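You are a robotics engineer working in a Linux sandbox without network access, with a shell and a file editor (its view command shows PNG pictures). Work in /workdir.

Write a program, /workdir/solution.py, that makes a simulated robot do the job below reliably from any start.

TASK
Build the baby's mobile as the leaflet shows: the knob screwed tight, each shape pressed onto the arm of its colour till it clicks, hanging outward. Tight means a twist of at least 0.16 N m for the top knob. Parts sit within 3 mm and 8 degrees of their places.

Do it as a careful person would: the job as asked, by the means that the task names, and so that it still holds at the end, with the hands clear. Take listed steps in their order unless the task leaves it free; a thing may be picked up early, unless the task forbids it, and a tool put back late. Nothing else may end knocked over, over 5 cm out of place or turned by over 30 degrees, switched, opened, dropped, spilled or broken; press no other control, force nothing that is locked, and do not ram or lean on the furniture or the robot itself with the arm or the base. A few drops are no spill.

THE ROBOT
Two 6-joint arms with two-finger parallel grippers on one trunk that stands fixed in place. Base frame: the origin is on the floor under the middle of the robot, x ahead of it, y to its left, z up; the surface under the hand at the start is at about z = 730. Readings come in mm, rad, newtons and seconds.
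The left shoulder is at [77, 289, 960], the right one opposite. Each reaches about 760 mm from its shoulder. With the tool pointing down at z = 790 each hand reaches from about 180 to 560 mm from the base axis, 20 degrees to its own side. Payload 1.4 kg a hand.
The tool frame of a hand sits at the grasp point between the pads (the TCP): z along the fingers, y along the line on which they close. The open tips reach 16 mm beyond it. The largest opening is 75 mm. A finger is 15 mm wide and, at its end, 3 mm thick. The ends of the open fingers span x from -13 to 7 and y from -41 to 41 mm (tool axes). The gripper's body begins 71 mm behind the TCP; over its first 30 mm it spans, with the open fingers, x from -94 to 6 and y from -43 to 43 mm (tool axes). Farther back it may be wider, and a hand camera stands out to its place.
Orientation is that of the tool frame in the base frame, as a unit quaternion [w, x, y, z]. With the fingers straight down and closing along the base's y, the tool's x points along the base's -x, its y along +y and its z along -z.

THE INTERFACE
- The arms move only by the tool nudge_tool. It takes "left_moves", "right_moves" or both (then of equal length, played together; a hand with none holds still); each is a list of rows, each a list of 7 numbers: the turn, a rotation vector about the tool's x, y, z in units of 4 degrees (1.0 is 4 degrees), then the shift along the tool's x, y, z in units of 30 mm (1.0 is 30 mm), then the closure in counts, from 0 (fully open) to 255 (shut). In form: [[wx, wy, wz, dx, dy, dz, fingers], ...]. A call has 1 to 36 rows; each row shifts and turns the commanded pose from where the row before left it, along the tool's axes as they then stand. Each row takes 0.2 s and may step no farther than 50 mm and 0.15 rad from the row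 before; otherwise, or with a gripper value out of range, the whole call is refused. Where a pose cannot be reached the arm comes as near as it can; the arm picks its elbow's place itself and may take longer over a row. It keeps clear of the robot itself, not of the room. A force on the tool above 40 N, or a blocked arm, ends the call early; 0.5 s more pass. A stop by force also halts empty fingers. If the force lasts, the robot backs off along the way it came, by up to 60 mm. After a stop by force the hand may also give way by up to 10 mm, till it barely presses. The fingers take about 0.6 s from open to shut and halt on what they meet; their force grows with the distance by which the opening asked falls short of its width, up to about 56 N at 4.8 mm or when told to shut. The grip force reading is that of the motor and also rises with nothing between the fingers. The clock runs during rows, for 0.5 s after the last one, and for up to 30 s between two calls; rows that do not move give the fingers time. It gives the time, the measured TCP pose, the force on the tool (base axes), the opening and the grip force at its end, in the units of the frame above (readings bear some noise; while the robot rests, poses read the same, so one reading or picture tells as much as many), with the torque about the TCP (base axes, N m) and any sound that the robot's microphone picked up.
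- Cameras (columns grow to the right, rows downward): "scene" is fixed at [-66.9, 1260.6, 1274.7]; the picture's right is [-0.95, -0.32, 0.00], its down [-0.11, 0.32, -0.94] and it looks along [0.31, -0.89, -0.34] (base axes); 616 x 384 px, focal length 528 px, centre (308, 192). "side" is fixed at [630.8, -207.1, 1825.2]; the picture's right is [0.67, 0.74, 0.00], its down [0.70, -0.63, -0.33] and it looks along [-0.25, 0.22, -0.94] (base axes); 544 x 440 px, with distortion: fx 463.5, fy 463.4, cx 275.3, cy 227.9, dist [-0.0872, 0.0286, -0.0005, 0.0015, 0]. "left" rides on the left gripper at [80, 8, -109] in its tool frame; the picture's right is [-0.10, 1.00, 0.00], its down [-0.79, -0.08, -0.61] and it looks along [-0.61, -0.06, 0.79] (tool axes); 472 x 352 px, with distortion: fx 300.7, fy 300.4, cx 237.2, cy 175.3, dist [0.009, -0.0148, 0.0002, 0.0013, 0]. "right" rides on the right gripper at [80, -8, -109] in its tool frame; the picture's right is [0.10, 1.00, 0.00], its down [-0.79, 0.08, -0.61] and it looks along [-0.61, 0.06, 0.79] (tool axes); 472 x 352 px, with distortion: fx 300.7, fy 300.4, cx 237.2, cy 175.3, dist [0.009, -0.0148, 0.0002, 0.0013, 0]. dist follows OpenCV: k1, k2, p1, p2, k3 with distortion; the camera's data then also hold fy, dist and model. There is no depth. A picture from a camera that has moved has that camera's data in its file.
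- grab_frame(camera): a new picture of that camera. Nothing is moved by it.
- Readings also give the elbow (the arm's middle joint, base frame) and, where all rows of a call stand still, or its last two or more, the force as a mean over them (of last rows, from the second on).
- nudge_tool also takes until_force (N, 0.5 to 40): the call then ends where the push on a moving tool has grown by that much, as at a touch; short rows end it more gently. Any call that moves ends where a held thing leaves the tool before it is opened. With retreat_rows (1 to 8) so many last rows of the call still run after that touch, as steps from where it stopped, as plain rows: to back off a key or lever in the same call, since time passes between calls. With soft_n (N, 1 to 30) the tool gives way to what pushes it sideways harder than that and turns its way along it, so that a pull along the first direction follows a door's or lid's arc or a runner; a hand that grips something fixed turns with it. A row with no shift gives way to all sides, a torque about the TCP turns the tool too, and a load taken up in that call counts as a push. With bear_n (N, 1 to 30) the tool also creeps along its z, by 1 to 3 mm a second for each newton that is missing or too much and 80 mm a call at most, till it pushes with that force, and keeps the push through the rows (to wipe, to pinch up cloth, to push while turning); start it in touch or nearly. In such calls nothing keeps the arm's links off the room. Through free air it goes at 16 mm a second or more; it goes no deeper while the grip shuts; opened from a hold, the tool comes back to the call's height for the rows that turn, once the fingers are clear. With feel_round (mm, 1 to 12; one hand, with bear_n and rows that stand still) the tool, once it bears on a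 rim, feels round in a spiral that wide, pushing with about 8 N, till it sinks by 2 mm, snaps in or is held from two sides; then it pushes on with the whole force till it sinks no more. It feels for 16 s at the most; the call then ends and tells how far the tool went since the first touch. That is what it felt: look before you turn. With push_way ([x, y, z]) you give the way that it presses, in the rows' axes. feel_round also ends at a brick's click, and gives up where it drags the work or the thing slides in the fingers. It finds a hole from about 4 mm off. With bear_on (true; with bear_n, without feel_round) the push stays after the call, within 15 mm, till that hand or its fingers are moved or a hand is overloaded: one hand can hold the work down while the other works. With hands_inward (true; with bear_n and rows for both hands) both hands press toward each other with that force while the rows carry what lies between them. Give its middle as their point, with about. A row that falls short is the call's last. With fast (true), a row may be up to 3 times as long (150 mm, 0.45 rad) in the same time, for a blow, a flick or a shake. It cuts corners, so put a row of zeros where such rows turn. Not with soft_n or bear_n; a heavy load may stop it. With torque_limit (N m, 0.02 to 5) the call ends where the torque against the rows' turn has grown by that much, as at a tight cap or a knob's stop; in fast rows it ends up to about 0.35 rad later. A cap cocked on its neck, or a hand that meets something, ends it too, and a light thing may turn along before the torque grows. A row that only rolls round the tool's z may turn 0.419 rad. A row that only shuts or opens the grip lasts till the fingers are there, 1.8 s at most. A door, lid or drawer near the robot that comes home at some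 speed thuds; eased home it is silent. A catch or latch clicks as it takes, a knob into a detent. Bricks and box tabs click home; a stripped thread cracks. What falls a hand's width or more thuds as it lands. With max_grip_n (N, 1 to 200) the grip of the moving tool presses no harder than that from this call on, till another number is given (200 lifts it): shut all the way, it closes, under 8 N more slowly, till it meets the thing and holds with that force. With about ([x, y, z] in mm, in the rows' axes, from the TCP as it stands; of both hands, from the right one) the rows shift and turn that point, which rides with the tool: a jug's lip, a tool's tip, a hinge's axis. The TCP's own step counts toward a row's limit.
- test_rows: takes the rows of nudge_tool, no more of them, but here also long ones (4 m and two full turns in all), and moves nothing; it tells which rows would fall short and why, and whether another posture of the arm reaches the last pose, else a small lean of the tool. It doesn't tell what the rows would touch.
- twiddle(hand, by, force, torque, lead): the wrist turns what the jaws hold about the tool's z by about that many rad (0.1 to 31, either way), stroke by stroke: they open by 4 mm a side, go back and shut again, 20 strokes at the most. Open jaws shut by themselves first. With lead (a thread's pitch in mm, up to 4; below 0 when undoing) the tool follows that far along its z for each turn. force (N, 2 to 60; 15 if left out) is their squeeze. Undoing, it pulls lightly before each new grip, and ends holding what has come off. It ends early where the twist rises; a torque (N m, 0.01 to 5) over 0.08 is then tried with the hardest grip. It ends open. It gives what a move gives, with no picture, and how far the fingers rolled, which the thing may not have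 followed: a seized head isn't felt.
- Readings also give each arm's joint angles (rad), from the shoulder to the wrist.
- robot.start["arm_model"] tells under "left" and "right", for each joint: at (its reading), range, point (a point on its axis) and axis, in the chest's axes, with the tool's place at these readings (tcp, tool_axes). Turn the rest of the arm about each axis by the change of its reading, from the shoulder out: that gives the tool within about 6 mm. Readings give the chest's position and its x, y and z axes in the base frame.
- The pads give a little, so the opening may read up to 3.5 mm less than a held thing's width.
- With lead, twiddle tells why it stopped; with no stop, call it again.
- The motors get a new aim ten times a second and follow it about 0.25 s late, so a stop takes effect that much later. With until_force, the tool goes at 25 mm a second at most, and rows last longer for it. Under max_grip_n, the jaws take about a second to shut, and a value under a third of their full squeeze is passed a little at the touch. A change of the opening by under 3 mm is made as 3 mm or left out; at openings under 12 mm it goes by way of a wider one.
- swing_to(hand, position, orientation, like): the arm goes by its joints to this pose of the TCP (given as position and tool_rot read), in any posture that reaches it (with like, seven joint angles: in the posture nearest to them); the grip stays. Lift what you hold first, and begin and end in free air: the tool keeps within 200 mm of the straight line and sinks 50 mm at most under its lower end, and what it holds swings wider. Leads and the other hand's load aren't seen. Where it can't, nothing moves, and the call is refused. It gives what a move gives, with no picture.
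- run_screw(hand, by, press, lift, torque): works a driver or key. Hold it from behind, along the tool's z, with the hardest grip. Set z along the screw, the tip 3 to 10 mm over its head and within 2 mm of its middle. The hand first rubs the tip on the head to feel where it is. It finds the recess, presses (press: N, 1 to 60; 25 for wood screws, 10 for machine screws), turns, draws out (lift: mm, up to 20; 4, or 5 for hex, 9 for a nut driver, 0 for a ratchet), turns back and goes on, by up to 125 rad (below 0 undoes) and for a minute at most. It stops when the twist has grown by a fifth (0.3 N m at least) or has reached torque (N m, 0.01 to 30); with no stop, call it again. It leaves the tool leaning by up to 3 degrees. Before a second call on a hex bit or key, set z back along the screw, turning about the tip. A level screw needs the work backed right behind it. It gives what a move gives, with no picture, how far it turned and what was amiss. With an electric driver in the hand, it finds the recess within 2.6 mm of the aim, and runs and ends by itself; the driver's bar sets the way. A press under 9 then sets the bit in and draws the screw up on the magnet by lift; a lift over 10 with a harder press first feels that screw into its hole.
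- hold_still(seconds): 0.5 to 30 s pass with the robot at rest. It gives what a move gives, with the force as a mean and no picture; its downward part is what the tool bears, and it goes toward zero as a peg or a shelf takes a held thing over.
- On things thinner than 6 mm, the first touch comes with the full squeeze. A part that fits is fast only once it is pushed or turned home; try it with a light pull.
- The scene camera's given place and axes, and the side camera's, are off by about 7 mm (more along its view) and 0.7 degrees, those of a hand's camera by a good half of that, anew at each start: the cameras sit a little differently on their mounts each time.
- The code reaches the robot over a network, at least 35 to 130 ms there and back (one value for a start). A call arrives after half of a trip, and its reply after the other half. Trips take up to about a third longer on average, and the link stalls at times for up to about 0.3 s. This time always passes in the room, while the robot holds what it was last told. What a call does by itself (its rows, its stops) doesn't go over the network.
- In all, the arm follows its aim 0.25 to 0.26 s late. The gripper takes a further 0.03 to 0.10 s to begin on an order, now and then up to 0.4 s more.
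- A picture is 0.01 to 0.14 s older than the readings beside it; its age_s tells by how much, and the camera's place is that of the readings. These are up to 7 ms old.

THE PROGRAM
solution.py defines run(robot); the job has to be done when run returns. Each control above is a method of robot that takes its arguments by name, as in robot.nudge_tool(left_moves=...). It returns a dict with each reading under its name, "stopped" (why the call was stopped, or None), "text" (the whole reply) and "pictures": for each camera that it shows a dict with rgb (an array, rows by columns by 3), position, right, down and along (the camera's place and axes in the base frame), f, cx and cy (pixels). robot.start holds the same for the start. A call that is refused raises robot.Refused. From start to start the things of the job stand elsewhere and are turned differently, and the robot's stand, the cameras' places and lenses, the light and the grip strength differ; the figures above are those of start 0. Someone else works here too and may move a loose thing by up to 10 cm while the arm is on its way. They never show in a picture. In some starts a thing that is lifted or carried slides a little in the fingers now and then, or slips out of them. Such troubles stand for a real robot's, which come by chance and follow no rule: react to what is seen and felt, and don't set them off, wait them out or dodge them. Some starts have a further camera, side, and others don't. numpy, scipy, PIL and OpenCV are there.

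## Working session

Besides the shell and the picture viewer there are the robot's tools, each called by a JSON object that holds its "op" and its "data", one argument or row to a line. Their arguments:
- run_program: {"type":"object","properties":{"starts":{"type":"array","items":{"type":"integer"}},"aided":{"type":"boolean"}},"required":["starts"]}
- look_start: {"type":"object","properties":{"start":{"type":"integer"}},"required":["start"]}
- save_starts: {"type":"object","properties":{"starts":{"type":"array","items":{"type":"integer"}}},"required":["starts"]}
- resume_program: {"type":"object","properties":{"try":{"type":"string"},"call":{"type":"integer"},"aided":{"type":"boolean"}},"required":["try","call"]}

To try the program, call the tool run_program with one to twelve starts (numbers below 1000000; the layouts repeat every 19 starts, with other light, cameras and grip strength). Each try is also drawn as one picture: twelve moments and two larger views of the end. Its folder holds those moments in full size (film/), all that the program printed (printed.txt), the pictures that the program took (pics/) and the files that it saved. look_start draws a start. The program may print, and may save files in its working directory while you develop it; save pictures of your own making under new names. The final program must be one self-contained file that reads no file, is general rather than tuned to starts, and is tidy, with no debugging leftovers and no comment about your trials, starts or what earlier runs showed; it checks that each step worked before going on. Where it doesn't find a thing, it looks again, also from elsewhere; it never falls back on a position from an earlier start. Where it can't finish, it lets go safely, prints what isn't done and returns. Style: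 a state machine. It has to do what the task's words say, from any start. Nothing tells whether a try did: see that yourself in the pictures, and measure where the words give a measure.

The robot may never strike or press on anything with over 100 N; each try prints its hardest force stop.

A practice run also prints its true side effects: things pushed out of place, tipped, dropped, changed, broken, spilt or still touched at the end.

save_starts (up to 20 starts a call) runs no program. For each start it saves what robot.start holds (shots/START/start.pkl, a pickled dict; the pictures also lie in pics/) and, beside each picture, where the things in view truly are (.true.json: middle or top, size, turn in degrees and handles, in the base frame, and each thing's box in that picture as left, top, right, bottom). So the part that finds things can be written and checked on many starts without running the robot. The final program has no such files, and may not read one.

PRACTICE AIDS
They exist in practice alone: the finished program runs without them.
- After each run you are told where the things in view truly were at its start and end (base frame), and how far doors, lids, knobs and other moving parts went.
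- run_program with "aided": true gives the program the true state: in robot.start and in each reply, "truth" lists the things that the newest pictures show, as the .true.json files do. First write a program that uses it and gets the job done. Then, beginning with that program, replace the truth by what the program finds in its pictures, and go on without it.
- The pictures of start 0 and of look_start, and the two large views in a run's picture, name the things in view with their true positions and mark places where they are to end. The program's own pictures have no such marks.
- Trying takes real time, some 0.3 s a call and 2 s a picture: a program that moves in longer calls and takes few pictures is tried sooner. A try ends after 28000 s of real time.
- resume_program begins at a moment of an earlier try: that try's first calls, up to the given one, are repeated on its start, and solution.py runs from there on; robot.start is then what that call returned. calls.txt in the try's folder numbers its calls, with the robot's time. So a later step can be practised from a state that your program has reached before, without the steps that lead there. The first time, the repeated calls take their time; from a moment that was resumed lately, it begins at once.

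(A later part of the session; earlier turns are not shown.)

```bash
cd /workdir && python3 - <<'E'
import re
p='src/d_est.py';s=open(p).read()
s=s.replace('''        """The height of the board or the table under each point."""
''','''        """The height of the board or the table under each point."""
        if "board" not in self:
            return np.full(points.shape[:-1], BOARD_Z)
''')
s=s.replace("        self.clutter = []\n","        self.clutter, self.best_view = [], {}\n")
s=s.replace('''        self.parent[name] = parent
        self.reset(name, pose, cov)
''','''        self.parent[name], self.best_view[name] = parent, 0
        self.reset(name, pose, cov)
''')
open(p,'w').write(s)
p='src/e_vis.py';s=open(p).read()
s=s.replace('''    return match is not None and min(match.support, match.filled) >= least and match.surprise < 30
''','''    return (match is not None and match.surprise < 30 and match.support >= least
            and 2 * match.support + match.filled >= 3 * least and match.filled >= least - 0.35)
''')
s=s.replace('''        self.matches[name] = match

    def calibrate_mount''','''        self.matches[name] = match
        self.world.best_view[name] = max(self.world.best_view.get(name, 0), match.length * match.support)

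    def calibrate_mount''')
s=s.replace('''            doubtful = loose and match.support < 0.85 and match.share > 0.7
            if not (doubtful and self.find(name, merit(match) + 0.15)):
                self.take(name, match)
        elif match.share > 0.25 and match.length > 70:
''','''            doubtful = loose and match.support < 0.85 and match.share > 0.7 and match.length > 0.8 * world.best_view[name]
            if not (doubtful and self.find(name, merit(match) + 0.15)):
                self.take(name, match)
        elif name in PARTS and match.share > 0.25 and match.length > 70:
''')
s=s.replace('''                found = name != "board" and self.recapture(name, root, spread(6, 0.5, 0.7, 8, up))''','''                found = self.recapture(name, root, spread(6, 0.5, 0.7, 8, up))''')
s=s.replace('''            if loose and match.filled < 0.45 and match.share > 0.45:''','''            if loose and match.filled < 0.35 and match.support < 0.6 and match.share > 0.45:''')
s=s.replace('''        hue = (hue + 15) % 360 - 15
''','''        hue = (hue + 15) % 360 - 15
        self.vivid = (saturation > 0.68) & (value > 0.2) & (hue > 32)
''')
s=s.replace('''    def follow(self, name):''','''    def blobs(self, mask, least):
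        """The pixels of each large patch of a mask, the largest first."""
        mask = cv2.morphologyEx((mask & ~self.fingers)[:LAST_ROW].astype(np.uint8), cv2.MORPH_OPEN, np.ones((3, 3), np.uint8))
        count, numbers, stats, _ = cv2.connectedComponentsWithStats(mask)
        sizes = stats[1:, cv2.CC_STAT_AREA]
        return [np.argwhere(numbers == k + 1)[:, ::-1] for k in np.argsort(-sizes) if sizes[k] >= least]

    def felt(self):
        """Points of the board's felt."""
        blobs = self.blobs(self.picture.labels == COLOURS.index("green"), 1500)
        points = self.on_plane(np.concatenate(blobs + [np.zeros((0, 2))])[::5], BOARD_Z)
        return points[(points[:, 0] > 120) & (points[:, 0] < 800) & (np.abs(points[:, 1]) < 800)]

    def find_leaflet(self):
        """Takes the near edge of each large white patch for the leaflet's lower edge, till the leaflet fits."""
        view = inverse(self.world.pose(self.camera))
        for blob in self.blobs(self.picture.labels == COLOURS.index("white"), 2500):
            points = self.on_plane(blob, TABLE_Z)
            edge = points[points[:, 0] < np.percentile(points[:, 0], 0.3) + 25]
            for aside in (0, -110, 110) if 450 < edge[0, 0] < 950 else ():
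                pose = frame((edge[:, 0].mean() - 12, (edge[:, 1].min() + edge[:, 1].max()) / 2 + aside, TABLE_Z))
                cov = np.diag(np.array([15, 55, 0.5, 0.3 * DEGREE, 1 * DEGREE, 4 * DEGREE]) ** 2)
                match = self.picture.match(MODELS["leaflet"], view @ pose, cov, self.screens("leaflet", view @ pose))
                if convincing(match) and match.length > 300 and match.information[1, 1] > 0.5:
                    self.world.add("leaflet", None, pose, cov)
                    self.take("leaflet", match)
                    return

    def note_clutter(self):
        """Takes each large vivid patch beside the board for a heap that the arms have to keep off."""
        for blob in self.blobs(self.picture.vivid, 1200):
            points = self.on_plane(blob, TABLE_Z + 45)
            (x, y), radius = cv2.minEnclosingCircle(points[:, :2].astype(np.float32))
            centre = np.array([x, y, TABLE_Z])
            if 60 < radius < 190 and x > 300 and self.world.ground(centre) == TABLE_Z:
                self.world.clutter.append((centre, 115.0))

    def follow(self, name):''')
open(p,'w').write(s)

p='src/f_plan.py';s=open(p).read()
s=s.replace('''def lowest_point(tools, width):
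    """For poses of the tool, the height of the gripper's lowest point."""
    return (tools[..., 2, :3] @ gripper_corners(width + 2 * FINGER_PLAY).T).min(-1) + tools[..., 2, 3]

''','''Transfer = namedtuple("Transfer", "side grasp width pinch goal cost")
BACK_OFF = 45.0  # how far along its fingers a hand comes in to a grasp, and leaves it
LIFT = 35.0
GRASP_GAPS = np.array([0.8, 2.5, 10, -FAR])


class Planner:
    """Chooses the hand and the grasp with which a part can be taken at one pose and put down at another."""

    def __init__(self, world, name):
        self.world, self.name, self.grasps = world, name, grasps_of(name)
        self.obstacles = {side: Obstacles(world, side, {name: None}, other_arm=False) for side in SIDES}
        self.checked = {}

    def costs(self, side, pose, rise):
        """For each grasp, how awkward it is at this pose of the part, by the arm's reach and the ground alone."""
        tools = pose @ self.grasps.tools
        cost = np.max([posture_cost(self.world.rough_joints(side, each))
                       for each in (tools, shift(z=rise) @ tools, tools @ shift(z=-BACK_OFF))], 0)
        lowest = (tools[:, 2, :3] @ gripper_corners(0).T).min(1) + tools[:, 2, 3]
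        lowest -= np.abs(tools[:, 2, 1]) * (self.grasps.widths / 2 + FINGER_PLAY)
        ground = self.world.ground(carried(pose, MODELS[self.name].middle))
        return np.where(lowest > ground - 12, cost + np.clip(ground + 2.5 - lowest, 0, 1.5) / 3, np.inf)

    def clear(self, side, pose, rise, k):
        """Whether the hand is clear of everything at this grasp, on its way in and on its way up."""
        key = side, pose.tobytes(), k
        if key not in self.checked:
            tool, opening = pose @ self.grasps.tools[k], self.grasps.widths[k] + 2 * FINGER_PLAY
            poses = [tool] + [way for part in (0.3, 0.65, 1)
                              for way in (tool @ shift(z=-part * BACK_OFF), shift(z=part * rise) @ tool)]
            self.checked[key] = all(self.obstacles[side].spare(self.world.joints_for(side, each), opening, GRASP_GAPS) > 0
                                    for each in poses)
        return self.checked[key]

    def transfer(self, start, goals, rise, liking, sides=SIDES):
        """The best transfer from start to one of the goals, or None; liking gives further costs of the grasps."""
        options = []
        for side in sides:
            taking = self.grasps.costs + self.costs(side, start, LIFT)
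            for goal in goals:
                costs = taking + self.costs(side, goal, rise) + liking(side, start, goal, self.grasps)
                options += [(costs[k], side, goal, k) for k in np.flatnonzero(np.isfinite(costs))]
        for cost, side, goal, k in sorted(options, key=lambda option: option[0])[:1500]:
            if self.clear(side, start, LIFT, k) and self.clear(side, goal, rise, k):
                return Transfer(side, self.grasps.tools[k], self.grasps.widths[k], self.grasps.pinches[k], goal, cost)
        return None

''')
open(p,'w').write(s)
E
cat > src/h_job.py <<'E'
# ---------------------------------------------------------------------------------------------------------------------
# Looking round

# Where the left hand's camera stands and what it looks at; the right hand's views are the mirror image.
OVERVIEW = (250, 300, 1130), (470, 300)
VIEWS = [((300, 200, 1080), (450, 30)), ((390, 230, 1040), (620, 150)), ((380, 380, 1050), (570, 470)),
         ((300, 390, 1060), (330, 430)), ((300, 250, 1060), (320, 210))]
PARKED = np.array([-0.35, -0.1, 1.65, 1.5, np.pi / 2, 0])


def view_joints(world, side, eye, target):
    """The readings at which a hand's camera stands upright at the eye and has the target in the middle of its view."""
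    eye, target = (np.array(point) * (1, SIDES[side], 1) for point in (eye, (*target, BOARD_Z)))
    along = unit(target - eye)
    right = unit(np.cross(target - SHOULDERS[side], UP))
    right = unit(right - along * (right @ along))
    camera = frame(eye, np.stack([right, np.cross(along, right), along], 1)) @ spin(AHEAD, -10)
    return np.clip(world.joints_for(side, camera @ inverse(world.value[side, "camera"])), LOWEST + 0.05, HIGHEST - 0.05)


def find_board(world, sights):
    """Puts the board over the felt that the pictures show, with its posts at the end where they fit best."""
    points = np.concatenate([sight.felt() for sight in sights])
    if len(points) < 500:
        return False
    corners = cv2.boxPoints(cv2.minAreaRect(points[:, :2].astype(np.float32))).astype(float)
    length = max(corners[1] - corners[0], corners[2] - corners[1], key=norm)
    best = 0, None
    for way in (length, -length):
        pose = frame((*corners.mean(0), BOARD_Z), UP * np.arctan2(way[1], way[0]))
        world.add("board", None, pose, spread(30, 0.01, 0.01, 3))
        matches = [sight.compare("board") for sight in sights]
        best = max(best, (sum(match.support * match.length for match in matches if convincing(match)), pose),
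                   key=lambda entry: entry[0])
    world.forget("board")
    if best[1] is not None:
        world.add("board", None, best[1], spread(30, 0.01, 0.01, 3))
    return "board" in world


# ---------------------------------------------------------------------------------------------------------------------
# The job


class Job:
    def __init__(self, robot):
        self.cell = Cell(robot)
        self.world, self.hands = self.cell.world, self.cell.hands
        self.state = "survey"

    def step(self):
        self.state = getattr(self, self.state)()

    def survey(self):
        world = self.world
        for hand in self.hands.values():
            hand.travel(view_joints(world, hand.side, *OVERVIEW))
        for hand in self.hands.values():
            hand.open(22)
            hand.sight().calibrate_mount()
            hand.open()
        sights = [hand.sight() for hand in self.hands.values()]
        for sight in sights:
            sight.calibrate_mount()
        if not find_board(world, sights):
            raise Setback("no board in sight")
        for sight in sights:
            self.take_in(sight)
        for hand in self.hands.values():
            for view in VIEWS:
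                hand.travel(view_joints(world, hand.side, *view))
                self.take_in(hand.sight())
            hand.travel(PARKED)
        return None

    def take_in(self, sight):
        sight.study()
        sight.note_clutter()
        if "leaflet" not in self.world:
            sight.find_leaflet()
E
cat > dev/wrap.py <<'E'


# ======================================================= development wrapper (not part of the final program)
import base64, io, pickle, time, zlib, traceback, enum
np.set_printoptions(precision=2, suppress=True, linewidth=200)
TRUE={'foot':'weighted foot','mast':'mobile mast','disc':'hub disc','knob':'top knob','board':'green project board','leaflet':'baby mobile leaflet'}
TRUE.update({n:n.replace('/',' and ') for n in ARMS});TRUE.update({n:f'{c} hanging {n}' for n,c in SHAPES.items()})
class _P(pickle.Pickler):
    def persistent_id(self,o):
        if isinstance(o,type) and globals().get(o.__name__) is o: return ('cls',o.__name__)
        if isinstance(o,enum.Enum): return ('enum',type(o).__name__,o.name)
        if isinstance(o,Dev): return ('robot',)
        return None
class _U(pickle.Unpickler):
    def persistent_load(self,p):
        return globals()[p[1]] if p[0]=='cls' else globals()[p[1]][p[2]] if p[0]=='enum' else globals().get('DEV')
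def dumps(o):
    f=io.BytesIO();_P(f,4).dump(o);return zlib.compress(f.getvalue(),1)
def loads(b): return _U(io.BytesIO(zlib.decompress(b))).load()
def mstr(m): return 'None' if m is None else 's%.2f f%.2f c%.2f x%.0f L%.0f sh%.2f'%m[3:9]
class Dev:
    def __init__(self,robot,n=0):
        self.r,self.n,self.start,self.Refused=robot,n,robot.start,robot.Refused
        self.lines=[];self.pics=open('pics.pkl','wb');self.calls=[];self.truth={};self.t0=time.time();self.clock=0;self.job=None
    def __getattr__(self,name):
        f=getattr(self.r,name)
        def call(**kw):
            self.n+=1
            try: o=f(**kw)
            except self.Refused as e:
                log('REFUSED',name,e);raise
            self.clock=o.get('clock',self.clock)
            for t in o.get('truth') or []: self.truth[t['name']]=t
            self.calls.append((self.n,name,kw,{k:v for k,v in o.items() if k!='pictures'}))
            extra=[l for l in o.get('text','').split('\n') if not l.startswith(('left','right','clock','chest','truth'))]
            if name!='grab_frame' and any(extra): log('  ',name,' | '.join(extra)[:400])
            return o
        return call
def log(*a):
    DEV.lines.append(f'[{DEV.n} {DEV.clock:.0f}s] '+' '.join(str(x) for x in a))
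def say(*a):
    log(*a);_print(DEV.lines[-1])
_print=print
def errors(w,names=None):
    T=DEV.truth
    if TRUE['board'] not in T or 'board' not in w: return ''
    B=T[TRUE['board']];G=frame((*B['centre'][:2],739),UP*B['yaw']*DEGREE)@inverse(w.pose('board'))
    return '; '.join(f"{n} {(carried(G@w.pose(n),MODELS[n].middle)-T[TRUE[n]]['centre']).round().astype(int)}" for n in names or w.things() if n in w and TRUE[n] in T and n!='board')
_sight_init=Sight.__init__
def _init(self,world,side,shot):
    self.number=DEV.n
    pickle.dump((DEV.n,side,dumps(world),{k:v for k,v in shot.items() if k!='rgb'},cv2.imencode('.png',np.asarray(shot['rgb']))[1],dict(DEV.truth)),DEV.pics);DEV.pics.flush()
    _sight_init(self,world,side,shot)
_study=Sight.study
def _st(self,*a,**k):
    had=set(self.world.things());t=time.process_time();_study(self,*a,**k);now=set(self.world.things())
    log(f'look#{self.number}',self.side,'%.1fs'%(time.process_time()-t),' '.join(f"{n.split('/')[0]}:{m.support:.2f}/{m.surprise:.0f}" for n,m in self.matches.items()),
        *[f'| MISS {n} {mstr(m)}' for n,m in self.missed.items()],*[f'| FOUND {n}' for n in now-had],*[f'| FORGOT {n}' for n in had-now])
def run(robot):
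    global DEV
    Sight.__init__=_init;Sight.study=_st
    DEV=Dev(robot,RESUME[0] if RESUME else 0);cks={}
    try:
        if RESUME:
            job=loads(base64.b64decode(RESUME[1]));job.cell.take(robot.start)
        else: job=Job(DEV)
        DEV.job=job
        if 'experiment' in globals() and RESUME and not EXP_AT: experiment(job)
        else:
          while job.state is not None:
            if EXP_AT and EXP_AT(job):
                if 'experiment' in globals(): experiment(job)
                break
            log('==',job.state,getattr(job,'part',''),'real %.0f'%(time.time()-DEV.t0))
            job.step();cks[DEV.n]=dumps(job)
        cks[DEV.n]=dumps(job)
        log(errors(job.world))
    except Exception as e:
        say(traceback.format_exc()[-900:])
        try: cks[DEV.n]=dumps(job)
        except Exception: pass
    finally:
        _print('calls',DEV.n,'clock %.0f'%DEV.clock,'real %.0f'%(time.time()-DEV.t0),'cpu %.0f'%time.process_time())
        open('log.txt','w').write('\n'.join(DEV.lines)+'\n');pickle.dump(cks,open('cks.pkl','wb'));pickle.dump(DEV.calls,open('calls.pkl','wb'));DEV.pics.close()
RESUME=None
EXP_AT=None
E
cat > mk.py <<'E'
#!/usr/bin/env python3
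"""mk.py [-r RUN CALL] [exp.py] : builds a development solution.py"""
import sys,glob,pickle,base64
a=sys.argv[1:];s=''.join(open(f).read().rstrip('\n')+'\n\n\n' for f in sorted(glob.glob('src/[a-z]_*.py')))+open('dev/wrap.py').read()
if a and a[0]=='-r':
    run=glob.glob(f'runs/{a[1]}*')[0];c=pickle.load(open(run+'/cks.pkl','rb'));n=int(a[2]);n=max(k for k in c if k<=n);a=a[3:]
    s+=f'RESUME=({n},{base64.b64encode(c[n])!r})\n';print('resume',run,n)
for f in a: s+=open(f).read()
open('solution.py','w').write(s);compile(s,'solution.py','exec')
E
chmod +x mk.py
cat > dev/r.sh <<'E'
#!/bin/bash
# r.sh script args : run dev script on top of the sources
cd /workdir; f=$1; shift; t=/tmp/t_$(basename $f)_$$.py; cat src/[a-z]_*.py dev/wrap.py dev/dbg.py $f > $t; OMP_NUM_THREADS=1 OPENBLAS_NUM_THREADS=1 python3 $t "$@"
E
cat > dev/dbg.py <<'E'
import sys,glob
sys.path.insert(0,'/workdir')
from mont import mont
class _D: n=0;clock=0;lines=[];truth={}
DEV=_D()
def log(*a): print(*a)
def overlay(s,scale=2,names=None,crop=None,dots=True):
    im=cv2.resize((255*s.picture.rgb[:LAST_ROW+20,:,::-1]**.8).astype(np.uint8),None,fx=scale,fy=scale,interpolation=cv2.INTER_CUBIC)
    for n in (names or s.world.things()) if dots else []:
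        if n not in s.world: continue
        T=s.world.relative(s.camera,n);o=s.picture.outline(MODELS[n],T,s.screens(n,T))
        if len(o.points)==0: continue
        for u,k in zip(s.picture.pixels(carried(T,o.points)),o.outer):
            cv2.circle(im,tuple(np.round((u+.5)*scale-.5).astype(int).tolist()),1 if scale>2.5 else 0,((255,0,255) if k else (255,255,0)) if n in s.matches else (0,0,255),-1)
    if crop: im=im[int(crop[1]*scale):int(crop[3]*scale),int(crop[0]*scale):int(crop[2]*scale)]
    return im
PAL=np.array([(0,0,0),(0,90,0),(110,170,210),(255,255,255),(180,160,255),(0,0,255),(0,130,255),(0,255,255),(170,200,0),(255,80,0),(200,0,150),(128,128,128)],np.uint8)
def middle_of(w,n): return carried(w.pose(n),MODELS[n].middle)
def rundir(r): return sorted(glob.glob(f'/workdir/runs/{r}*'))[0]
def pics_of(r):
    f=open(rundir(r)+'/pics.pkl','rb');out={}
    while True:
        try: e=pickle.load(f)
        except EOFError: return out
        out[e[0]]=e
def sight_of(e,world=None):
    w=loads(e[2])
    if world is not None:
        for s in SIDES: world.read(s,w.joints[s],w.opening[s])
        w=world
    DEV.truth=e[5]
    return Sight(w,e[1],dict(e[3],rgb=cv2.imdecode(e[4],1)))
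def job_of(r,n):
    c=pickle.load(open(rundir(r)+'/cks.pkl','rb'));return loads(c[max(k for k in c if k<=n)])
E
cat > dev/show.py <<'E'
# show.py RUN cols scale "n1,n2" [crop] [raw|lab] : pictures with the outlines after study
P=pics_of(sys.argv[1]);cols=int(sys.argv[2]);sc=float(sys.argv[3]);ns=list(P) if sys.argv[4]=='all' else [int(x) for x in sys.argv[4].split(',')]
crop=eval(sys.argv[5]) if len(sys.argv)>5 else None;mode=sys.argv[6] if len(sys.argv)>6 else ''
ims=[]
for n in ns:
    s=sight_of(P[min(k for k in P if k>=n)])
    if 'board' in s.world and mode!='raw' and mode!='pre': s.study()
    c=crop
    if isinstance(crop,tuple) and isinstance(crop[0],str):
        u=s.picture.pixels(carried(s.world.relative(s.camera,crop[0]),np.array(crop[2] if len(crop)>2 else MODELS[crop[0]].middle,float)));u=np.clip(u,crop[1],np.array([472,282])-crop[1]).round();c=(*(u-crop[1]),*(u+crop[1]))
    im=overlay(s,sc,crop=c,dots=mode!='raw');cv2.putText(im,f'{n} {s.side}',(4,14),0,.5,(255,255,255),1);ims.append(im)
    if mode=='lab': ims.append(cv2.resize(PAL[s.picture.labels[:282]],None,fx=sc,fy=sc,interpolation=0))
    if mode=='both': ims.append(overlay(s,sc,crop=c,dots=False))
mont(ims,'v/a.png',cols)
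E
cat > /tmp/x.py <<'E'
w=World()
for s in SIDES:
    w.read(s,PARKED,75)
    print(tool_pose(s,PARKED)[:3,3])
    for v in [OVERVIEW]+VIEWS:
        q=view_joints(w,s,*v);print(s,q,tool_pose(s,q)[:3,3],tool_pose(s,q)[:3,2])
for n in PARTS:
    t=time.time();print(n,len(grasps_of(n).tools),time.time()-t)
E
dev/r.sh /tmp/x.py; cat mont.py
```

```text
[ 262.44  373.9  1044.45]
left [ 0.06 -1.25  2.83  0.57  1.62 -2.01] [286.83 334.69 986.12] [ 0.84  0.   -0.55]
left [ 0.27 -0.55  2.9  -0.29  1.16  2.01] [314.88 121.84 973.22] [ 0.67 -0.6  -0.43]
left [ 0.21  0.24  2.8  -1.06  1.48 -2.01] [455.68 241.91 900.8 ] [ 0.88 -0.28 -0.39]
left [-0.19  0.05  2.81 -0.79  1.75 -2.01] [409.88 436.87 910.95] [ 0.82  0.34 -0.47]
left [-0.23 -0.76  2.78  0.52  1.76 -2.01] [267.16 420.95 919.08] [ 0.5   0.31 -0.81]
left [ 0.09 -0.84  2.77  0.66  1.35  2.01] [261.74 205.77 921.92] [ 0.49 -0.26 -0.83]
[ 262.44 -373.9  1044.45]
right [ 0.06 -1.25  2.83  0.57  1.62 -2.01] [ 286.83 -334.69  986.12] [ 0.84 -0.   -0.55]
right [ 0.27 -0.55  2.9  -0.29  1.16  2.01] [ 314.88 -121.84  973.22] [ 0.67  0.6  -0.43]
right [ 0.21  0.24  2.8  -1.06  1.48 -2.01] [ 455.68 -241.91  900.8 ] [ 0.88  0.28 -0.39]
right [-0.19  0.05  2.81 -0.79  1.75 -2.01] [ 409.88 -436.87  910.95] [ 0.82 -0.34 -0.47]
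right [-0.23 -0.76  2.78  0.52  1.76 -2.01] [ 267.16 -420.95  919.08] [ 0.5  -0.31 -0.81]
right [ 0.09 -0.84  2.77  0.66  1.35  2.01] [ 261.74 -205.77  921.92] [ 0.49  0.26 -0.83]
foot 1028 0.616445779800415
mast 3189 0.9140195846557617
disc 2880 0.3904275894165039
yellow/blue arm 337 0.15797877311706543
pink/teal arm 337 0.15850830078125
orange/purple arm 337 0.159104585647583
knob 2880 0.28572797775268555
cloud 526 0.1791670322418213
fish 537 0.17568421363830566
moon 534 0.178267240524292
star 540 0.1820847988128662
heart 542 0.18713164329528809
sun 516 0.1987440586090088
import sys,cv2,numpy as np
def mont(files,out,cols=2,scale=1.0,labels=None):
    ims=[cv2.imread(f) if isinstance(f,str) else f for f in files]
    ims=[cv2.resize(i,None,fx=scale,fy=scale,interpolation=cv2.INTER_CUBIC) for i in ims]
    h=max(i.shape[0] for i in ims); w=max(i.shape[1] for i in ims)
    rows=(len(ims)+cols-1)//cols
    M=np.zeros((rows*h,cols*w,3),np.uint8)
    for k,i in enumerate(ims):
        r,c=divmod(k,cols); M[r*h:r*h+i.shape[0],c*w:c*w+i.shape[1]]=i
        lab = labels[k] if labels else (files[k][-30:] if isinstance(files[k],str) else str(k))
        cv2.putText(M,str(lab),(c*w+3,r*h+14),0,0.45,(0,255,255),1)
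    cv2.imwrite(out,M)
if __name__=='__main__':
    mont(sys.argv[4:],sys.argv[1],int(sys.argv[2]),float(sys.argv[3]))
```

```bash
cd /workdir && sed -i 's/right = unit(np.cross(target - SHOULDERS\[side\], UP))/right = unit(np.cross(UP, target - SHOULDERS[side]))/; s/stands upright at the eye/stands at the eye/' src/h_job.py && sed -i '/for n in PARTS/,$d' /tmp/x.py && dev/r.sh /tmp/x.py | head -7
```

```text
[ 262.44  373.9  1044.45]
left [-0.01  0.17  1.46  1.49  1.57  0.08] [ 335.35  300.19 1024.34] [ 0.03  0.   -1.  ]
left [ 0.45  0.4   1.33  1.34  1.43 -0.12] [364.54 134.1  980.92] [-0.   -0.15 -0.99]
left [0.21 0.67 1.03 1.25 1.52 0.03] [486.48 197.96 949.65] [ 0.18 -0.09 -0.98]
left [-0.27  0.7   0.98  1.36  1.64  0.18] [465.01 418.09 951.4 ] [ 0.08  0.09 -0.99]
left [-0.4   0.6   1.35  1.49  1.62  0.18] [342.15 420.57 925.12] [-0.29 -0.07 -0.95]
left [ 0.24  0.57  1.42  1.49  1.52 -0.03] [339.24 223.97 923.5 ] [-0.34  0.03 -0.94]
```

```bash
cd /workdir && ./mk.py
```

```text
(no output)
```

{"op": "run_program", "data": {
  "starts": [0,3,7],
  "aided": true
}}

```text
start 0: the program ran to its end; ended at 44 s after 32 calls; force stops 0; side effects: none; picture: runs/008_start0/film.png
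truly, at the start (base frame, mm): weighted foot middle [526.0, -32.0, 760.0], turned 119.0 degrees; mobile mast middle [321.0, 73.0, 749.0], turned 115.0 degrees; hub disc middle [568.0, 287.0, 743.0], turned 164.0 degrees; yellow and blue arm middle [479.0, 359.0, 748.0], turned -92.0 degrees; pink and teal arm middle [354.0, 442.0, 748.0], turned 92.0 degrees; orange and purple arm middle [414.0, 360.0, 748.0], turned 88.0 degrees; top knob middle [543.0, 172.0, 751.0], turned -19.0 degrees; yellow hanging star middle [555.0, -188.0, 745.0], turned -141.0 degrees; blue hanging cloud middle [370.0, -313.0, 799.0], turned -2.0 degrees; pink hanging heart middle [280.0, -216.0, 744.0], turned 178.0 degrees; teal hanging fish middle [500.0, -318.0, 800.0], turned -2.0 degrees; orange hanging sun middle [285.0, -321.0, 745.0], turned -6.0 degrees; purple hanging moon middle [419.0, -409.0, 752.0], turned -92.0 degrees; green project board middle [421.0, 70.0, 782.0], turned -92.0 degrees
truly, at the end (base frame, mm): weighted foot middle [526.0, -32.0, 760.0], turned 119.0 degrees; mobile mast middle [321.0, 73.0, 749.0], turned 115.0 degrees; hub disc middle [568.0, 287.0, 743.0], turned 164.0 degrees; yellow and blue arm middle [479.0, 359.0, 748.0], turned -92.0 degrees; pink and teal arm middle [354.0, 442.0, 748.0], turned 92.0 degrees; orange and purple arm middle [414.0, 360.0, 748.0], turned 88.0 degrees; top knob middle [543.0, 172.0, 751.0], turned -19.0 degrees; yellow hanging star middle [555.0, -188.0, 745.0], turned -141.0 degrees; blue hanging cloud middle [370.0, -313.0, 799.0], turned -2.0 degrees; pink hanging heart middle [280.0, -216.0, 744.0], turned 178.0 degrees; teal hanging fish middle [500.0, -318.0, 800.0], turned -2.0 degrees; orange hanging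 sun middle [285.0, -321.0, 745.0], turned -6.0 degrees; purple hanging moon middle [419.0, -409.0, 752.0], turned -92.0 degrees
calls 32 clock 44 real 42 cpu 7

start 3: the program ran to its end; ended at 46 s after 32 calls; force stops 0; side effects: none; picture: runs/008_start3/film.png
truly, at the start (base frame, mm): weighted foot middle [527.0, 101.0, 760.0], turned -84.0 degrees; mobile mast middle [327.0, 118.0, 749.0], turned 117.0 degrees; hub disc middle [582.0, 327.0, 743.0], turned -23.0 degrees; yellow and blue arm middle [475.0, 409.0, 748.0], turned -90.0 degrees; pink and teal arm middle [305.0, 448.0, 748.0], turned -80.0 degrees; orange and purple arm middle [410.0, 409.0, 748.0], turned 90.0 degrees; top knob middle [461.0, 230.0, 751.0], turned 28.0 degrees; yellow hanging star middle [570.0, -85.0, 745.0], turned -121.0 degrees; blue hanging cloud middle [390.0, -267.0, 799.0], turned 0.0 degrees; pink hanging heart middle [303.0, -203.0, 745.0], turned -116.0 degrees; teal hanging fish middle [520.0, -266.0, 800.0], turned 0.0 degrees; orange hanging sun middle [357.0, -107.0, 745.0], turned 84.0 degrees; purple hanging moon middle [592.0, -168.0, 755.0], turned 3.0 degrees; green project board middle [427.0, 119.0, 782.0], turned -90.0 degrees
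truly, at the end (base frame, mm): weighted foot middle [527.0, 101.0, 760.0], turned -84.0 degrees; mobile mast middle [327.0, 118.0, 749.0], turned 117.0 degrees; hub disc middle [582.0, 327.0, 743.0], turned -23.0 degrees; yellow and blue arm middle [475.0, 409.0, 748.0], turned -90.0 degrees; pink and teal arm middle [305.0, 448.0, 748.0], turned -80.0 degrees; orange and purple arm middle [410.0, 409.0, 748.0], turned 90.0 degrees; top knob middle [461.0, 230.0, 751.0], turned 28.0 degrees; yellow hanging star middle [570.0, -85.0, 745.0], turned -121.0 degrees; blue hanging cloud middle [390.0, -267.0, 799.0], turned 0.0 degrees; pink hanging heart middle [303.0, -203.0, 745.0], turned -116.0 degrees; teal hanging fish middle [520.0, -266.0, 800.0], turned 0.0 degrees; orange hanging sun middle [357.0, -107.0, 745.0], turned 84.0 degrees; purple hanging moon middle [592.0, -168.0, 755.0], turned 3.0 degrees; green project board middle [427.0, 119.0, 782.0], turned -90.0 degrees
calls 32 clock 46 real 41 cpu 7

start 7: the program ran to its end; ended at 47 s after 32 calls; force stops 0; side effects: none; picture: runs/008_start7/film.png
truly, at the start (base frame, mm): weighted foot middle [545.0, 31.0, 760.0], turned 78.0 degrees; mobile mast middle [327.0, 6.0, 749.0], turned 123.0 degrees; hub disc middle [534.0, 183.0, 743.0], turned -6.0 degrees; yellow and blue arm middle [470.0, 299.0, 748.0], turned -89.0 degrees; pink and teal arm middle [316.0, 303.0, 748.0], turned -88.0 degrees; orange and purple arm middle [405.0, 298.0, 748.0], turned 91.0 degrees; top knob middle [569.0, 369.0, 751.0], turned 158.0 degrees; yellow hanging star middle [461.0, -357.0, 745.0], turned 5.0 degrees; blue hanging cloud middle [396.0, -378.0, 799.0], turned 1.0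 degrees; pink hanging heart middle [298.0, -252.0, 744.0], turned -137.0 degrees; teal hanging fish middle [526.0, -375.0, 800.0], turned 1.0 degrees; orange hanging sun middle [423.0, -303.0, 745.0], turned -32.0 degrees; purple hanging moon middle [606.0, -371.0, 755.0], turned -25.0 degrees; green project board middle [427.0, 8.0, 782.0], turned -89.0 degrees
truly, at the end (base frame, mm): weighted foot middle [545.0, 31.0, 760.0], turned 78.0 degrees; mobile mast middle [327.0, 6.0, 749.0], turned 123.0 degrees; hub disc middle [534.0, 183.0, 743.0], turned -6.0 degrees; yellow and blue arm middle [470.0, 299.0, 748.0], turned -89.0 degrees; pink and teal arm middle [316.0, 303.0, 748.0], turned -88.0 degrees; orange and purple arm middle [405.0, 298.0, 748.0], turned 91.0 degrees; top knob middle [569.0, 369.0, 751.0], turned 158.0 degrees; yellow hanging star middle [461.0, -357.0, 745.0], turned 5.0 degrees; blue hanging cloud middle [396.0, -378.0, 799.0], turned 1.0 degrees; pink hanging heart middle [298.0, -252.0, 744.0], turned -137.0 degrees; teal hanging fish middle [526.0, -375.0, 800.0], turned 1.0 degrees; orange hanging sun middle [423.0, -303.0, 745.0], turned -32.0 degrees; purple hanging moon middle [606.0, -371.0, 755.0], turned -25.0 degrees
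calls 32 clock 47 real 44 cpu 9
```

```bash
cd /workdir && cat runs/008_start0/log.txt | cut -c1-330; tail -qn1 runs/008_start{3,7}/log.txt; dev/r.sh dev/show.py 008_start0 4 0.85 11,12,14,16,18,20,22,25,27,29,31,33 2>&1 | tail -1
```

```text
[0 0s] == survey  real 0
[10 10s] look#9 left 1.1s left:0.96/1 board:0.92/0 foot:0.98/6 mast:0.93/1 disc:1.00/0 yellow:0.97/1 pink:0.79/16 orange:0.97/0 | FOUND yellow/blue arm | FOUND mast | FOUND foot | FOUND orange/purple arm | FOUND pink/teal arm | FOUND disc
[10 10s] look#10 right 0.7s right:0.92/7 board:0.63/6 foot:0.98/5 cloud:0.94/0 fish:0.97/0 moon:0.89/4 star:0.79/3 | FOUND fish | FOUND moon | FOUND star | FOUND cloud
[12 15s] look#12 left 0.5s board:0.92/3 mast:0.83/6 yellow:0.99/2 foot:0.97/3 cloud:0.97/4 disc:1.00/0 moon:0.93/2 star:0.81/1 knob:1.00/2 heart:0.99/1 | FOUND knob | FOUND heart
[14 18s] look#14 left 0.1s board:1.00/1 knob:0.97/3 foot:0.98/6 star:0.84/3 disc:0.98/5
[16 20s] look#16 left 0.1s board:0.98/6 yellow:0.99/2 disc:1.00/4
[18 22s] look#18 left 0.4s board:1.00/1 yellow:1.00/0 orange:0.97/1 disc:1.00/1 pink:0.98/21
[20 25s] look#20 left 0.4s board:1.00/1 mast:1.00/1 orange:0.98/0 yellow:0.98/0 pink:0.95/2
[23 30s] look#23 right 0.2s board:0.66/7 star:0.87/6 foot:0.99/6 mast:0.99/1 knob:1.00/0 orange:0.80/3 pink:0.88/2
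[25 33s] look#25 right 0.3s board:0.77/2 star:0.85/3 foot:0.98/7 fish:0.89/1
[27 36s] look#27 right 0.1s board:0.82/9 fish:0.94/3 moon:1.00/1
[29 38s] look#29 right 0.4s board:0.82/2 cloud:0.92/6 fish:0.96/8 moon:0.84/0
[31 40s] look#31 right 0.6s board:0.76/1 cloud:0.91/1 moon:0.94/1 mast:0.98/2 heart:0.93/2 sun:0.98/2 | FOUND sun
[32 44s] leaflet [-24  -2   0]; foot [ 0 -1  0]; mast [0 0 0]; disc [ 2 -1 -1]; knob [ 1 -1  1]; yellow/blue arm [ 3 -1  1]; pink/teal arm [2 1 1]; orange/purple arm [2 0 1]; cloud [-2  0  1]; fish [-2  0  1]; moon [-3  0  1]; star [-1 -2  0]; heart [-1  1  0]; sun [-2  1  1]
[32 46s] leaflet [-18  -2  -4]; foot [ 0 -1  1]; mast [0 0 0]; disc [ 3 -1  0]; knob [1 0 1]; yellow/blue arm [2 0 1]; pink/teal arm [2 1 1]; orange/purple arm [2 0 1]; cloud [-3  1  1]; fish [-3  0  0]; star [-3 -4  4]; heart [-2  1  0]; sun [-2  0  0]
[32 47s] leaflet [-19  -3  -2]; foot [ 2 -2 -1]; mast [-1 -2  2]; disc [-2 -3  2]; knob [-3 -4  9]; yellow/blue arm [-5 -2 -2]; pink/teal arm [1 0 1]; orange/purple arm [ 1 -1  2]; cloud [-2 -1  1]; fish [-3 -1  2]; moon [-1 -3  0]; star [-2 -1  3]; heart [-1 -1  3]
ValueError: min() iterable argument is empty
```

```bash
cd /workdir && dev/r.sh dev/show.py 008_start0 3 1 9,10,12,14,16,18,20,23,25,27,29,31 2>&1 | tail -1; cut -c1-250 runs/008_start7/log.txt; grep -h 'moon' runs/008_start3/log.txt | cut -c1-250
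```

```text
[0 0s] == survey  real 0
[10 10s] look#9 left 1.5s left:0.95/16 board:0.88/2 foot:0.97/9 disc:0.99/3 yellow:0.99/2 orange:0.98/3 knob:1.00/1 | FOUND disc | FOUND knob | FOUND yellow/blue arm | FOUND foot | FOUND orange/purple arm
[10 10s] look#10 right 1.1s right:0.96/3 board:0.66/10 foot:0.95/22 cloud:0.93/0 fish:0.89/0 star:0.95/1 | FOUND star | FOUND cloud | FOUND fish
[12 16s] look#12 left 1.4s yellow:1.00/15 orange:0.97/2 disc:1.00/4 foot:0.99/3 cloud:0.89/5 star:0.87/6 mast:0.99/6 heart:0.98/1 | FOUND heart | FOUND mast
[14 19s] look#14 left 0.1s board:0.98/6 disc:0.98/12 foot:0.94/15 knob:0.93/7
[16 22s] look#16 left 0.1s board:1.00/3 yellow:1.00/10 knob:1.00/0
[18 24s] look#18 left 0.3s board:0.85/7 yellow:0.98/24 orange:0.80/24
[20 27s] look#20 left 0.4s orange:0.92/5 yellow:0.98/6 mast:0.92/6 pink:0.96/1 | FOUND pink/teal arm
[23 32s] look#23 right 0.8s board:0.86/8 foot:0.92/4 mast:0.96/10 disc:0.76/7 orange:0.93/1 pink:0.97/1
[25 36s] look#25 right 0.4s board:0.85/1 foot:0.88/7 moon:0.95/4 | FOUND moon
[27 38s] look#27 right 0.1s board:0.87/1 star:0.99/13 moon:0.91/4 fish:0.94/4
[29 40s] look#29 right 0.7s board:0.68/5 heart:0.95/1 cloud:0.90/0
[31 44s] look#31 right 0.4s board:0.88/1 star:0.94/1 mast:1.00/0 heart:0.95/4 cloud:0.99/1
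[32 47s] leaflet [-19  -3  -2]; foot [ 2 -2 -1]; mast [-1 -2  2]; disc [-2 -3  2]; knob [-3 -4  9]; yellow/blue arm [-5 -2 -2]; pink/teal arm [1 0 1]; orange/purple arm [ 1 -1  2]; cloud [-2 -1  1]; fish [-3 -1  2]; moon [-1 -3  0]; star [-2 -1  3]; 
```

View /workdir/v/a.png

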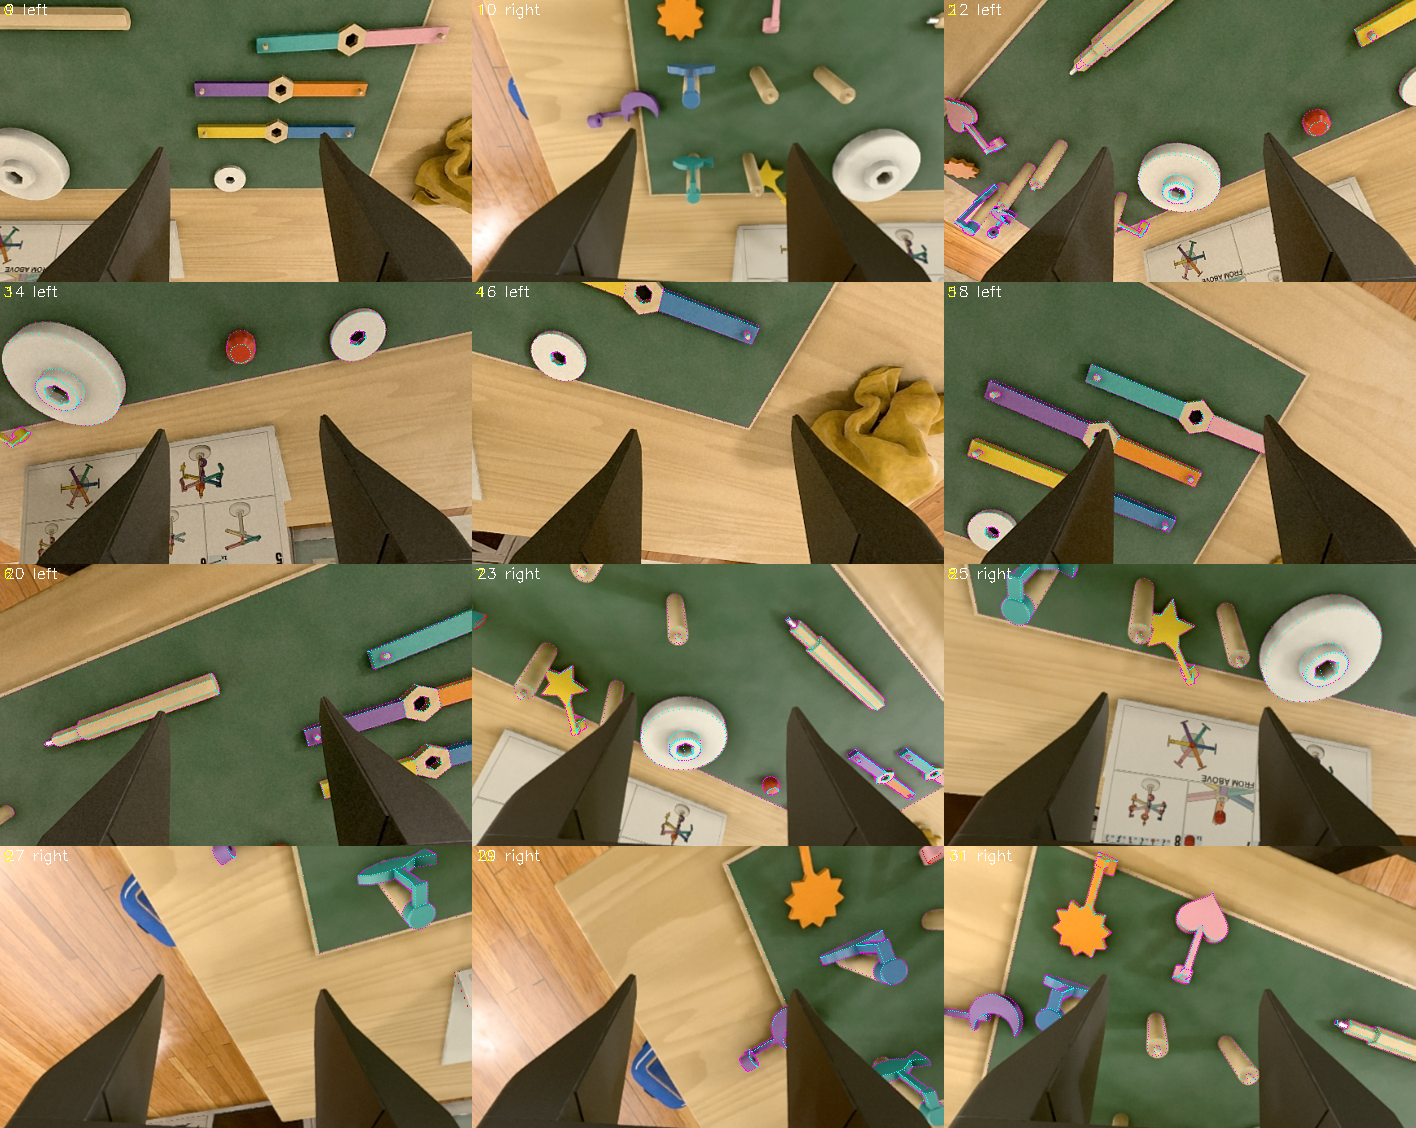

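```bash
cd /workdir && python3 - <<'E'
p='src/g_move.py';s=open(p).read()
s=s.replace('''DROOP = np.array([0.0, 0.0, -4.0, 0.0, 0.0, 0.0]) / 1000
''','''DROOP = np.array([0.0, 0.0, -4.0, 0.0, 0.0, 0.0]) / 1000
PARKED = np.array([-0.35, -0.1, 1.65, 1.5, np.pi / 2, 0])
''')
s=s.replace('''self.heading = cell.read_pose(side), 0, np.zeros(6)
''','''self.heading, self.droop = cell.read_pose(side), 0, np.zeros(6), DROOP

    @property
    def other(self):
        return self.cell.hands[OTHER[self.side]]
''')
s=s.replace('''        return joints + DROOP + 0.8 * LAG * self.heading
''','''        return joints + self.droop + 0.8 * LAG * self.heading

    def learn(self, gain=0.5):
        """After a move through free air, notes how far the joints stand off their command."""
        offset = arm_joints(self.side, self.command) - self.joints - 0.8 * LAG * self.heading
        self.droop = self.droop + gain * (offset - self.droop)

    def make_room(self, joints, gap=45):
        """Parks the other hand, if it is empty and this one would come near it at these readings."""
        if not self.world.children(self.other.side):
            alone, both = (Obstacles(self.world, self.side, other_arm=flag).gaps(joints, self.opening) for flag in (False, True))
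            if (both < np.minimum(alone, (0, FAR / 2, gap, gap)) - 0.1).any():
                self.other.travel(PARKED, polite=True)
''')
s=s.replace('''    def travel(self, joints, margin=14.0):
        """Goes to these joint readings by a route that keeps clear of everything."""
        path = Obstacles(self.world, self.side).route(self.joints, joints, self.opening, margin)
        if path is None:
''','''    def travel(self, joints, margin=14.0, polite=False):
        """Goes to these joint readings by a route that keeps clear of everything; if polite, the other hand stays."""
        if leeway(joints) < -0.03:
            raise Setback(f"out of the {self.side} hand's reach")
        if not polite:
            self.make_room(joints)
        path = Obstacles(self.world, self.side).route(self.joints, joints, self.opening, margin)
        if path is None and not polite and not self.world.children(self.other.side):
            self.other.travel(PARKED, polite=True)
            path = Obstacles(self.world, self.side).route(self.joints, joints, self.opening, margin / 2)
        if path is None:
''')
s=s.replace('''            poses += leg[1:]
        self.play(poses)
''','''            poses += leg[1:]
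        self.play(poses, rest=2)
        self.learn()
''')
s=s.replace('''    def line(self, pose, step=12.0, **options):
        """Goes straight to a true pose."""
''','''    def line(self, pose, step=12.0, free=True, **options):
        """Goes straight to a true pose; free tells that nothing will be touched there."""
''')
s=s.replace('''        return self.glide(tool_pose(self.side, self.aim(joints, self.joints)), step, **options)
''','''        self.glide(tool_pose(self.side, self.aim(joints, self.joints)), step, **options)
        if free:
            self.learn()
''')
s=s.replace('''            self.glide(tool_pose(self.side, arm_joints(self.side, self.command) + change))
''','''            self.glide(tool_pose(self.side, arm_joints(self.side, self.command) + change))
            self.learn(0.3)
''')
open(p,'w').write(s)
p='src/h_job.py';s=open(p).read()
s=s.replace("PARKED = np.array([-0.35, -0.1, 1.65, 1.5, np.pi / 2, 0])\n","")
i=s.index("# ---------------------------------------------------------------------------------------------------------------------\n# The job")
open('src/h_look.py','w').write(s[:i].rstrip()+'\n')
import os;os.remove(p)
E
cat > src/i_job.py <<'E'
# ---------------------------------------------------------------------------------------------------------------------
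# The job

SIXTHS = [spin(UP, 60 * k) for k in range(6)]
STACK_TOP = MAST_SHOULDER + DISC_HEIGHT + 3 * ARM_HEIGHT
GRIPS = {"foot": 200, "mast": 200, "disc": 200, "arm": 200, "knob": 200, "shape": 200}


def liking(name):
    def costs(side, start, goal, grasps):
        taking, putting = (start @ grasps.tools)[:, 2, 2], (goal @ grasps.tools)[:, 2, 2]
        if name == "mast":
            return 0.5 * (1 + taking)
        return 1.5 * (2 + taking + putting)
    return costs


class Job:
    def __init__(self, robot):
        self.cell = Cell(robot)
        self.world, self.hands = self.cell.world, self.cell.hands
        self.state, self.part, self.plan, self.done = "survey", None, None, []

    def step(self):
        self.state = getattr(self, self.state)()

    @property
    def hand(self):
        return self.hands[self.plan.side]

    def survey(self):
        world = self.world
        for hand in self.hands.values():
            hand.travel(view_joints(world, hand.side, *OVERVIEW))
        for hand in self.hands.values():
            hand.open(22)
            hand.sight().calibrate_mount()
            hand.open()
        sights = [hand.sight() for hand in self.hands.values()]
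        for sight in sights:
            sight.calibrate_mount()
        if not find_board(world, sights):
            raise Setback("no board in sight")
        for sight in sights:
            self.take_in(sight)
        for hand in self.hands.values():
            for view in VIEWS:
                hand.travel(view_joints(world, hand.side, *view))
                self.take_in(hand.sight())
            hand.travel(PARKED)
        return "choose"

    def take_in(self, sight):
        sight.study()
        sight.note_clutter()
        if "leaflet" not in self.world:
            sight.find_leaflet()

    def choose(self):
        self.part = next((name for name in PARTS if name not in self.done), None)
        return "prepare" if self.part else None

    def seats(self, name):
        """What a part goes onto, its possible poses on that, and from how high it has to be lowered."""
        if name == "mast":
            return "foot", [shift(z=BOSS_TOP - SOCKET_DEPTH) @ turn for turn in SIXTHS], SOCKET_DEPTH + 15
        if name == "disc":
            return "mast", [shift(z=MAST_SHOULDER) @ turn for turn in SIXTHS], STUD_TOP - MAST_SHOULDER + 12
        if name in ARMS:
            level = list(ARMS).index(name)
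            height = MAST_SHOULDER + DISC_HEIGHT + level * ARM_HEIGHT
            turns = SIXTHS
            if level:
                below = self.world.value[list(ARMS)[0]]
                turns = [SIXTHS[(round(np.arctan2(below[1, 0], below[0, 0]) / (60 * DEGREE)) + level) % 6]]
            return "mast", [shift(z=height) @ turn for turn in turns], STUD_TOP - height + 12
        if name == "knob":
            return "mast", [shift(z=STUD_TOP - 4) @ spin(UP, yaw) for yaw in range(0, 360, 30)], 20

    def sites(self):
        """Free places for the foot that both hands reach well, the best first."""
        world = self.world
        obstacles = Obstacles(world, "left", {"foot": None}, other_arm=False)
        spots = np.array([(x, y, BOARD_Z) for x in range(300, 520, 10) for y in range(-150, 151, 10)], float)
        room = cKDTree(obstacles.points[:, :2]).query(spots[:, :2])[0]
        tall = cKDTree(obstacles.points[obstacles.points[:, 2] > 790, :2]).query(spots[:, :2])[0]
        edge = (BOARD_HALF - np.abs(carried(inverse(world.pose("board")), spots)[:, :2])).min(1)
        reach = np.max([norm((spots - shoulder)[:, :2], axis=1) for shoulder in SHOULDERS.values()], 0)
        cost = np.abs(spots[:, 0] - 390) + np.maximum(0, reach - 450) + 1.5 * np.maximum(0, 170 - tall)
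        cost[(room < FOOT_RADIUS + 30) | (edge < FOOT_RADIUS + 8)] = np.inf
        return spots[np.argsort(cost)[:np.isfinite(cost).sum()]]

    def prepare(self):
        world, name = self.world, self.part
        start, planner = world.pose(name), Planner(world, name)
        if name == "foot":
            site = self.sites()[0]
            goals = [frame(site, start[:3, :3]) @ spin(UP, yaw) for yaw in (0, -20, 20)]
            self.plan = planner.transfer(start, goals, LIFT, liking(name))
        else:
            parent, seats, rise = self.seats(name)
            self.plan = planner.transfer(start, [world.pose(parent) @ seat for seat in seats], rise, liking(name))
        log('plan', self.plan.side, self.plan.cost, self.plan.width, self.plan.pinch, 'z at pick', (start @ self.plan.grasp)[:3, 2], 'at goal', (self.plan.goal @ self.plan.grasp)[:3, 2], self.plan.goal[:3, 3])
        return "pick"

    def pick(self):
        world, name, plan, hand = self.world, self.part, self.plan, self.hand
        hand.open(min(FULL_OPENING, plan.width + 2 * FINGER_PLAY + 4))
        hand.travel(world.joints_for(hand.side, world.pose(name) @ plan.grasp @ shift(z=-BACK_OFF)))
        hand.look()
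        hand.line(world.pose(name) @ plan.grasp @ shift(z=-22))
        hand.look()
        tool, pinch = world.pose(name) @ plan.grasp, carried(inverse(plan.grasp), plan.pinch)
        log('err', hand.settle(tool @ shift(z=-20), pinch, 1.2, 1.5, 3))
        hand.line(shift(z=1.5) @ tool, 8)
        log('err', hand.settle(tool, pinch, 1.0, 2.0, 3), hand.force)
        hand.look()
        log('before grip', between(inverse(plan.grasp), world.relative(hand.side, name)))
        hand.grip(GRIPS[kind(name)])
        log('gripped', hand.opening, plan.width, hand.force)
        world.attach(name, hand.side, spread(1.5, 1.5, 2, 2))
        hand.line(shift(z=LIFT) @ hand.pose, 8, free=False)
        hand.learn(1.0)
        hand.look()
        log('lifted', hand.opening, hand.force, 'pinch', carried(world.value[name], plan.pinch), between(inverse(plan.grasp), world.value[name]), hand.droop * 1000)
        return "lay" if name == "foot" else "seat"

    def lay(self):
        world, name, plan, hand = self.world, self.part, self.plan, self.hand
        hand.travel(world.joints_for(hand.side, shift(z=LIFT) @ plan.goal @ inverse(world.value[name])))
        hand.look()
        tool = plan.goal @ inverse(world.value[name])
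        hand.line(shift(z=6) @ tool)
        log('err', hand.settle(shift(z=6) @ tool, within=2, degrees=1.5, tries=3), hand.force)
        hand.droop = DROOP
        hand.line(shift(z=-1) @ tool, 4, free=False)
        log('down', hand.pose[:3, 3] - tool[:3, 3], hand.force)
        hand.open(plan.width + 2 * FINGER_PLAY + 4)
        world.attach(name, None, spread(1.5, 1.5, 1.5, 1.5))
        hand.line(hand.pose @ shift(z=-BACK_OFF))
        hand.look()
        log(errors(world, [name]), world.pose(name)[2])
        self.done.append(name)
        return "choose"

    def observe(self, hand, point):
        """Looks at a point with the other hand, from the direction that tells most."""
        other = hand.other
        joints = other.vantage(point, (170, 260), unit(UP * 0.6 + unit((SHOULDERS[other.side] - point) * (1, 1, 0))), 50)
        if joints is not None:
            other.travel(joints, polite=True)
        return other.look()

    def seat(self):
        world, name, plan, hand = self.world, self.part, self.plan, self.hand
        parent, seats, rise = self.seats(name)
        seat = min(seats, key=lambda each: norm(between(world.pose(parent) @ each, plan.goal)[3:]))
        self.seat_pose = seat

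        def tool(height):
            return world.pose(parent) @ shift(z=height) @ seat @ inverse(world.value[name])

        hand.travel(world.joints_for(hand.side, tool(rise + 5)))
        hand.look()
        hand.other.open()
        self.observe(hand, carried(world.pose(parent) @ seat, UP * (rise + 15)))
        log('rel', between(seat, world.relative(parent, name)), np.sqrt(np.diag(world.doubt(parent, name))))
        return "insert"

    def insert(self):
        return None
E
./mk.py; cat > /tmp/x.py <<'E'
j=job_of('008_start0',99)
j.done=[]
for n in ['foot']:
    j.part=n;t=time.time();j.prepare();print(time.time()-t)
j.world.value['foot']=j.plan.goal
j.part='mast';t=time.time();j.prepare();print(time.time()-t)
E
dev/r.sh /tmp/x.py
```

```text
plan right 0.4615795576359974 44.4 [ 0.  0. 35.] z at pick [ 0.25  0.07 -0.97] at goal [ 0.21  0.15 -0.97] [430.  40. 739.]
0.682776689529419
plan left 0.8421594899207357 23.2 [ 0.  0. 95.] z at pick [ 0.01  0.26 -0.97] at goal [ 0.9   0.34 -0.26] [430.01  40.03 751.  ]
1.0401592254638672
```

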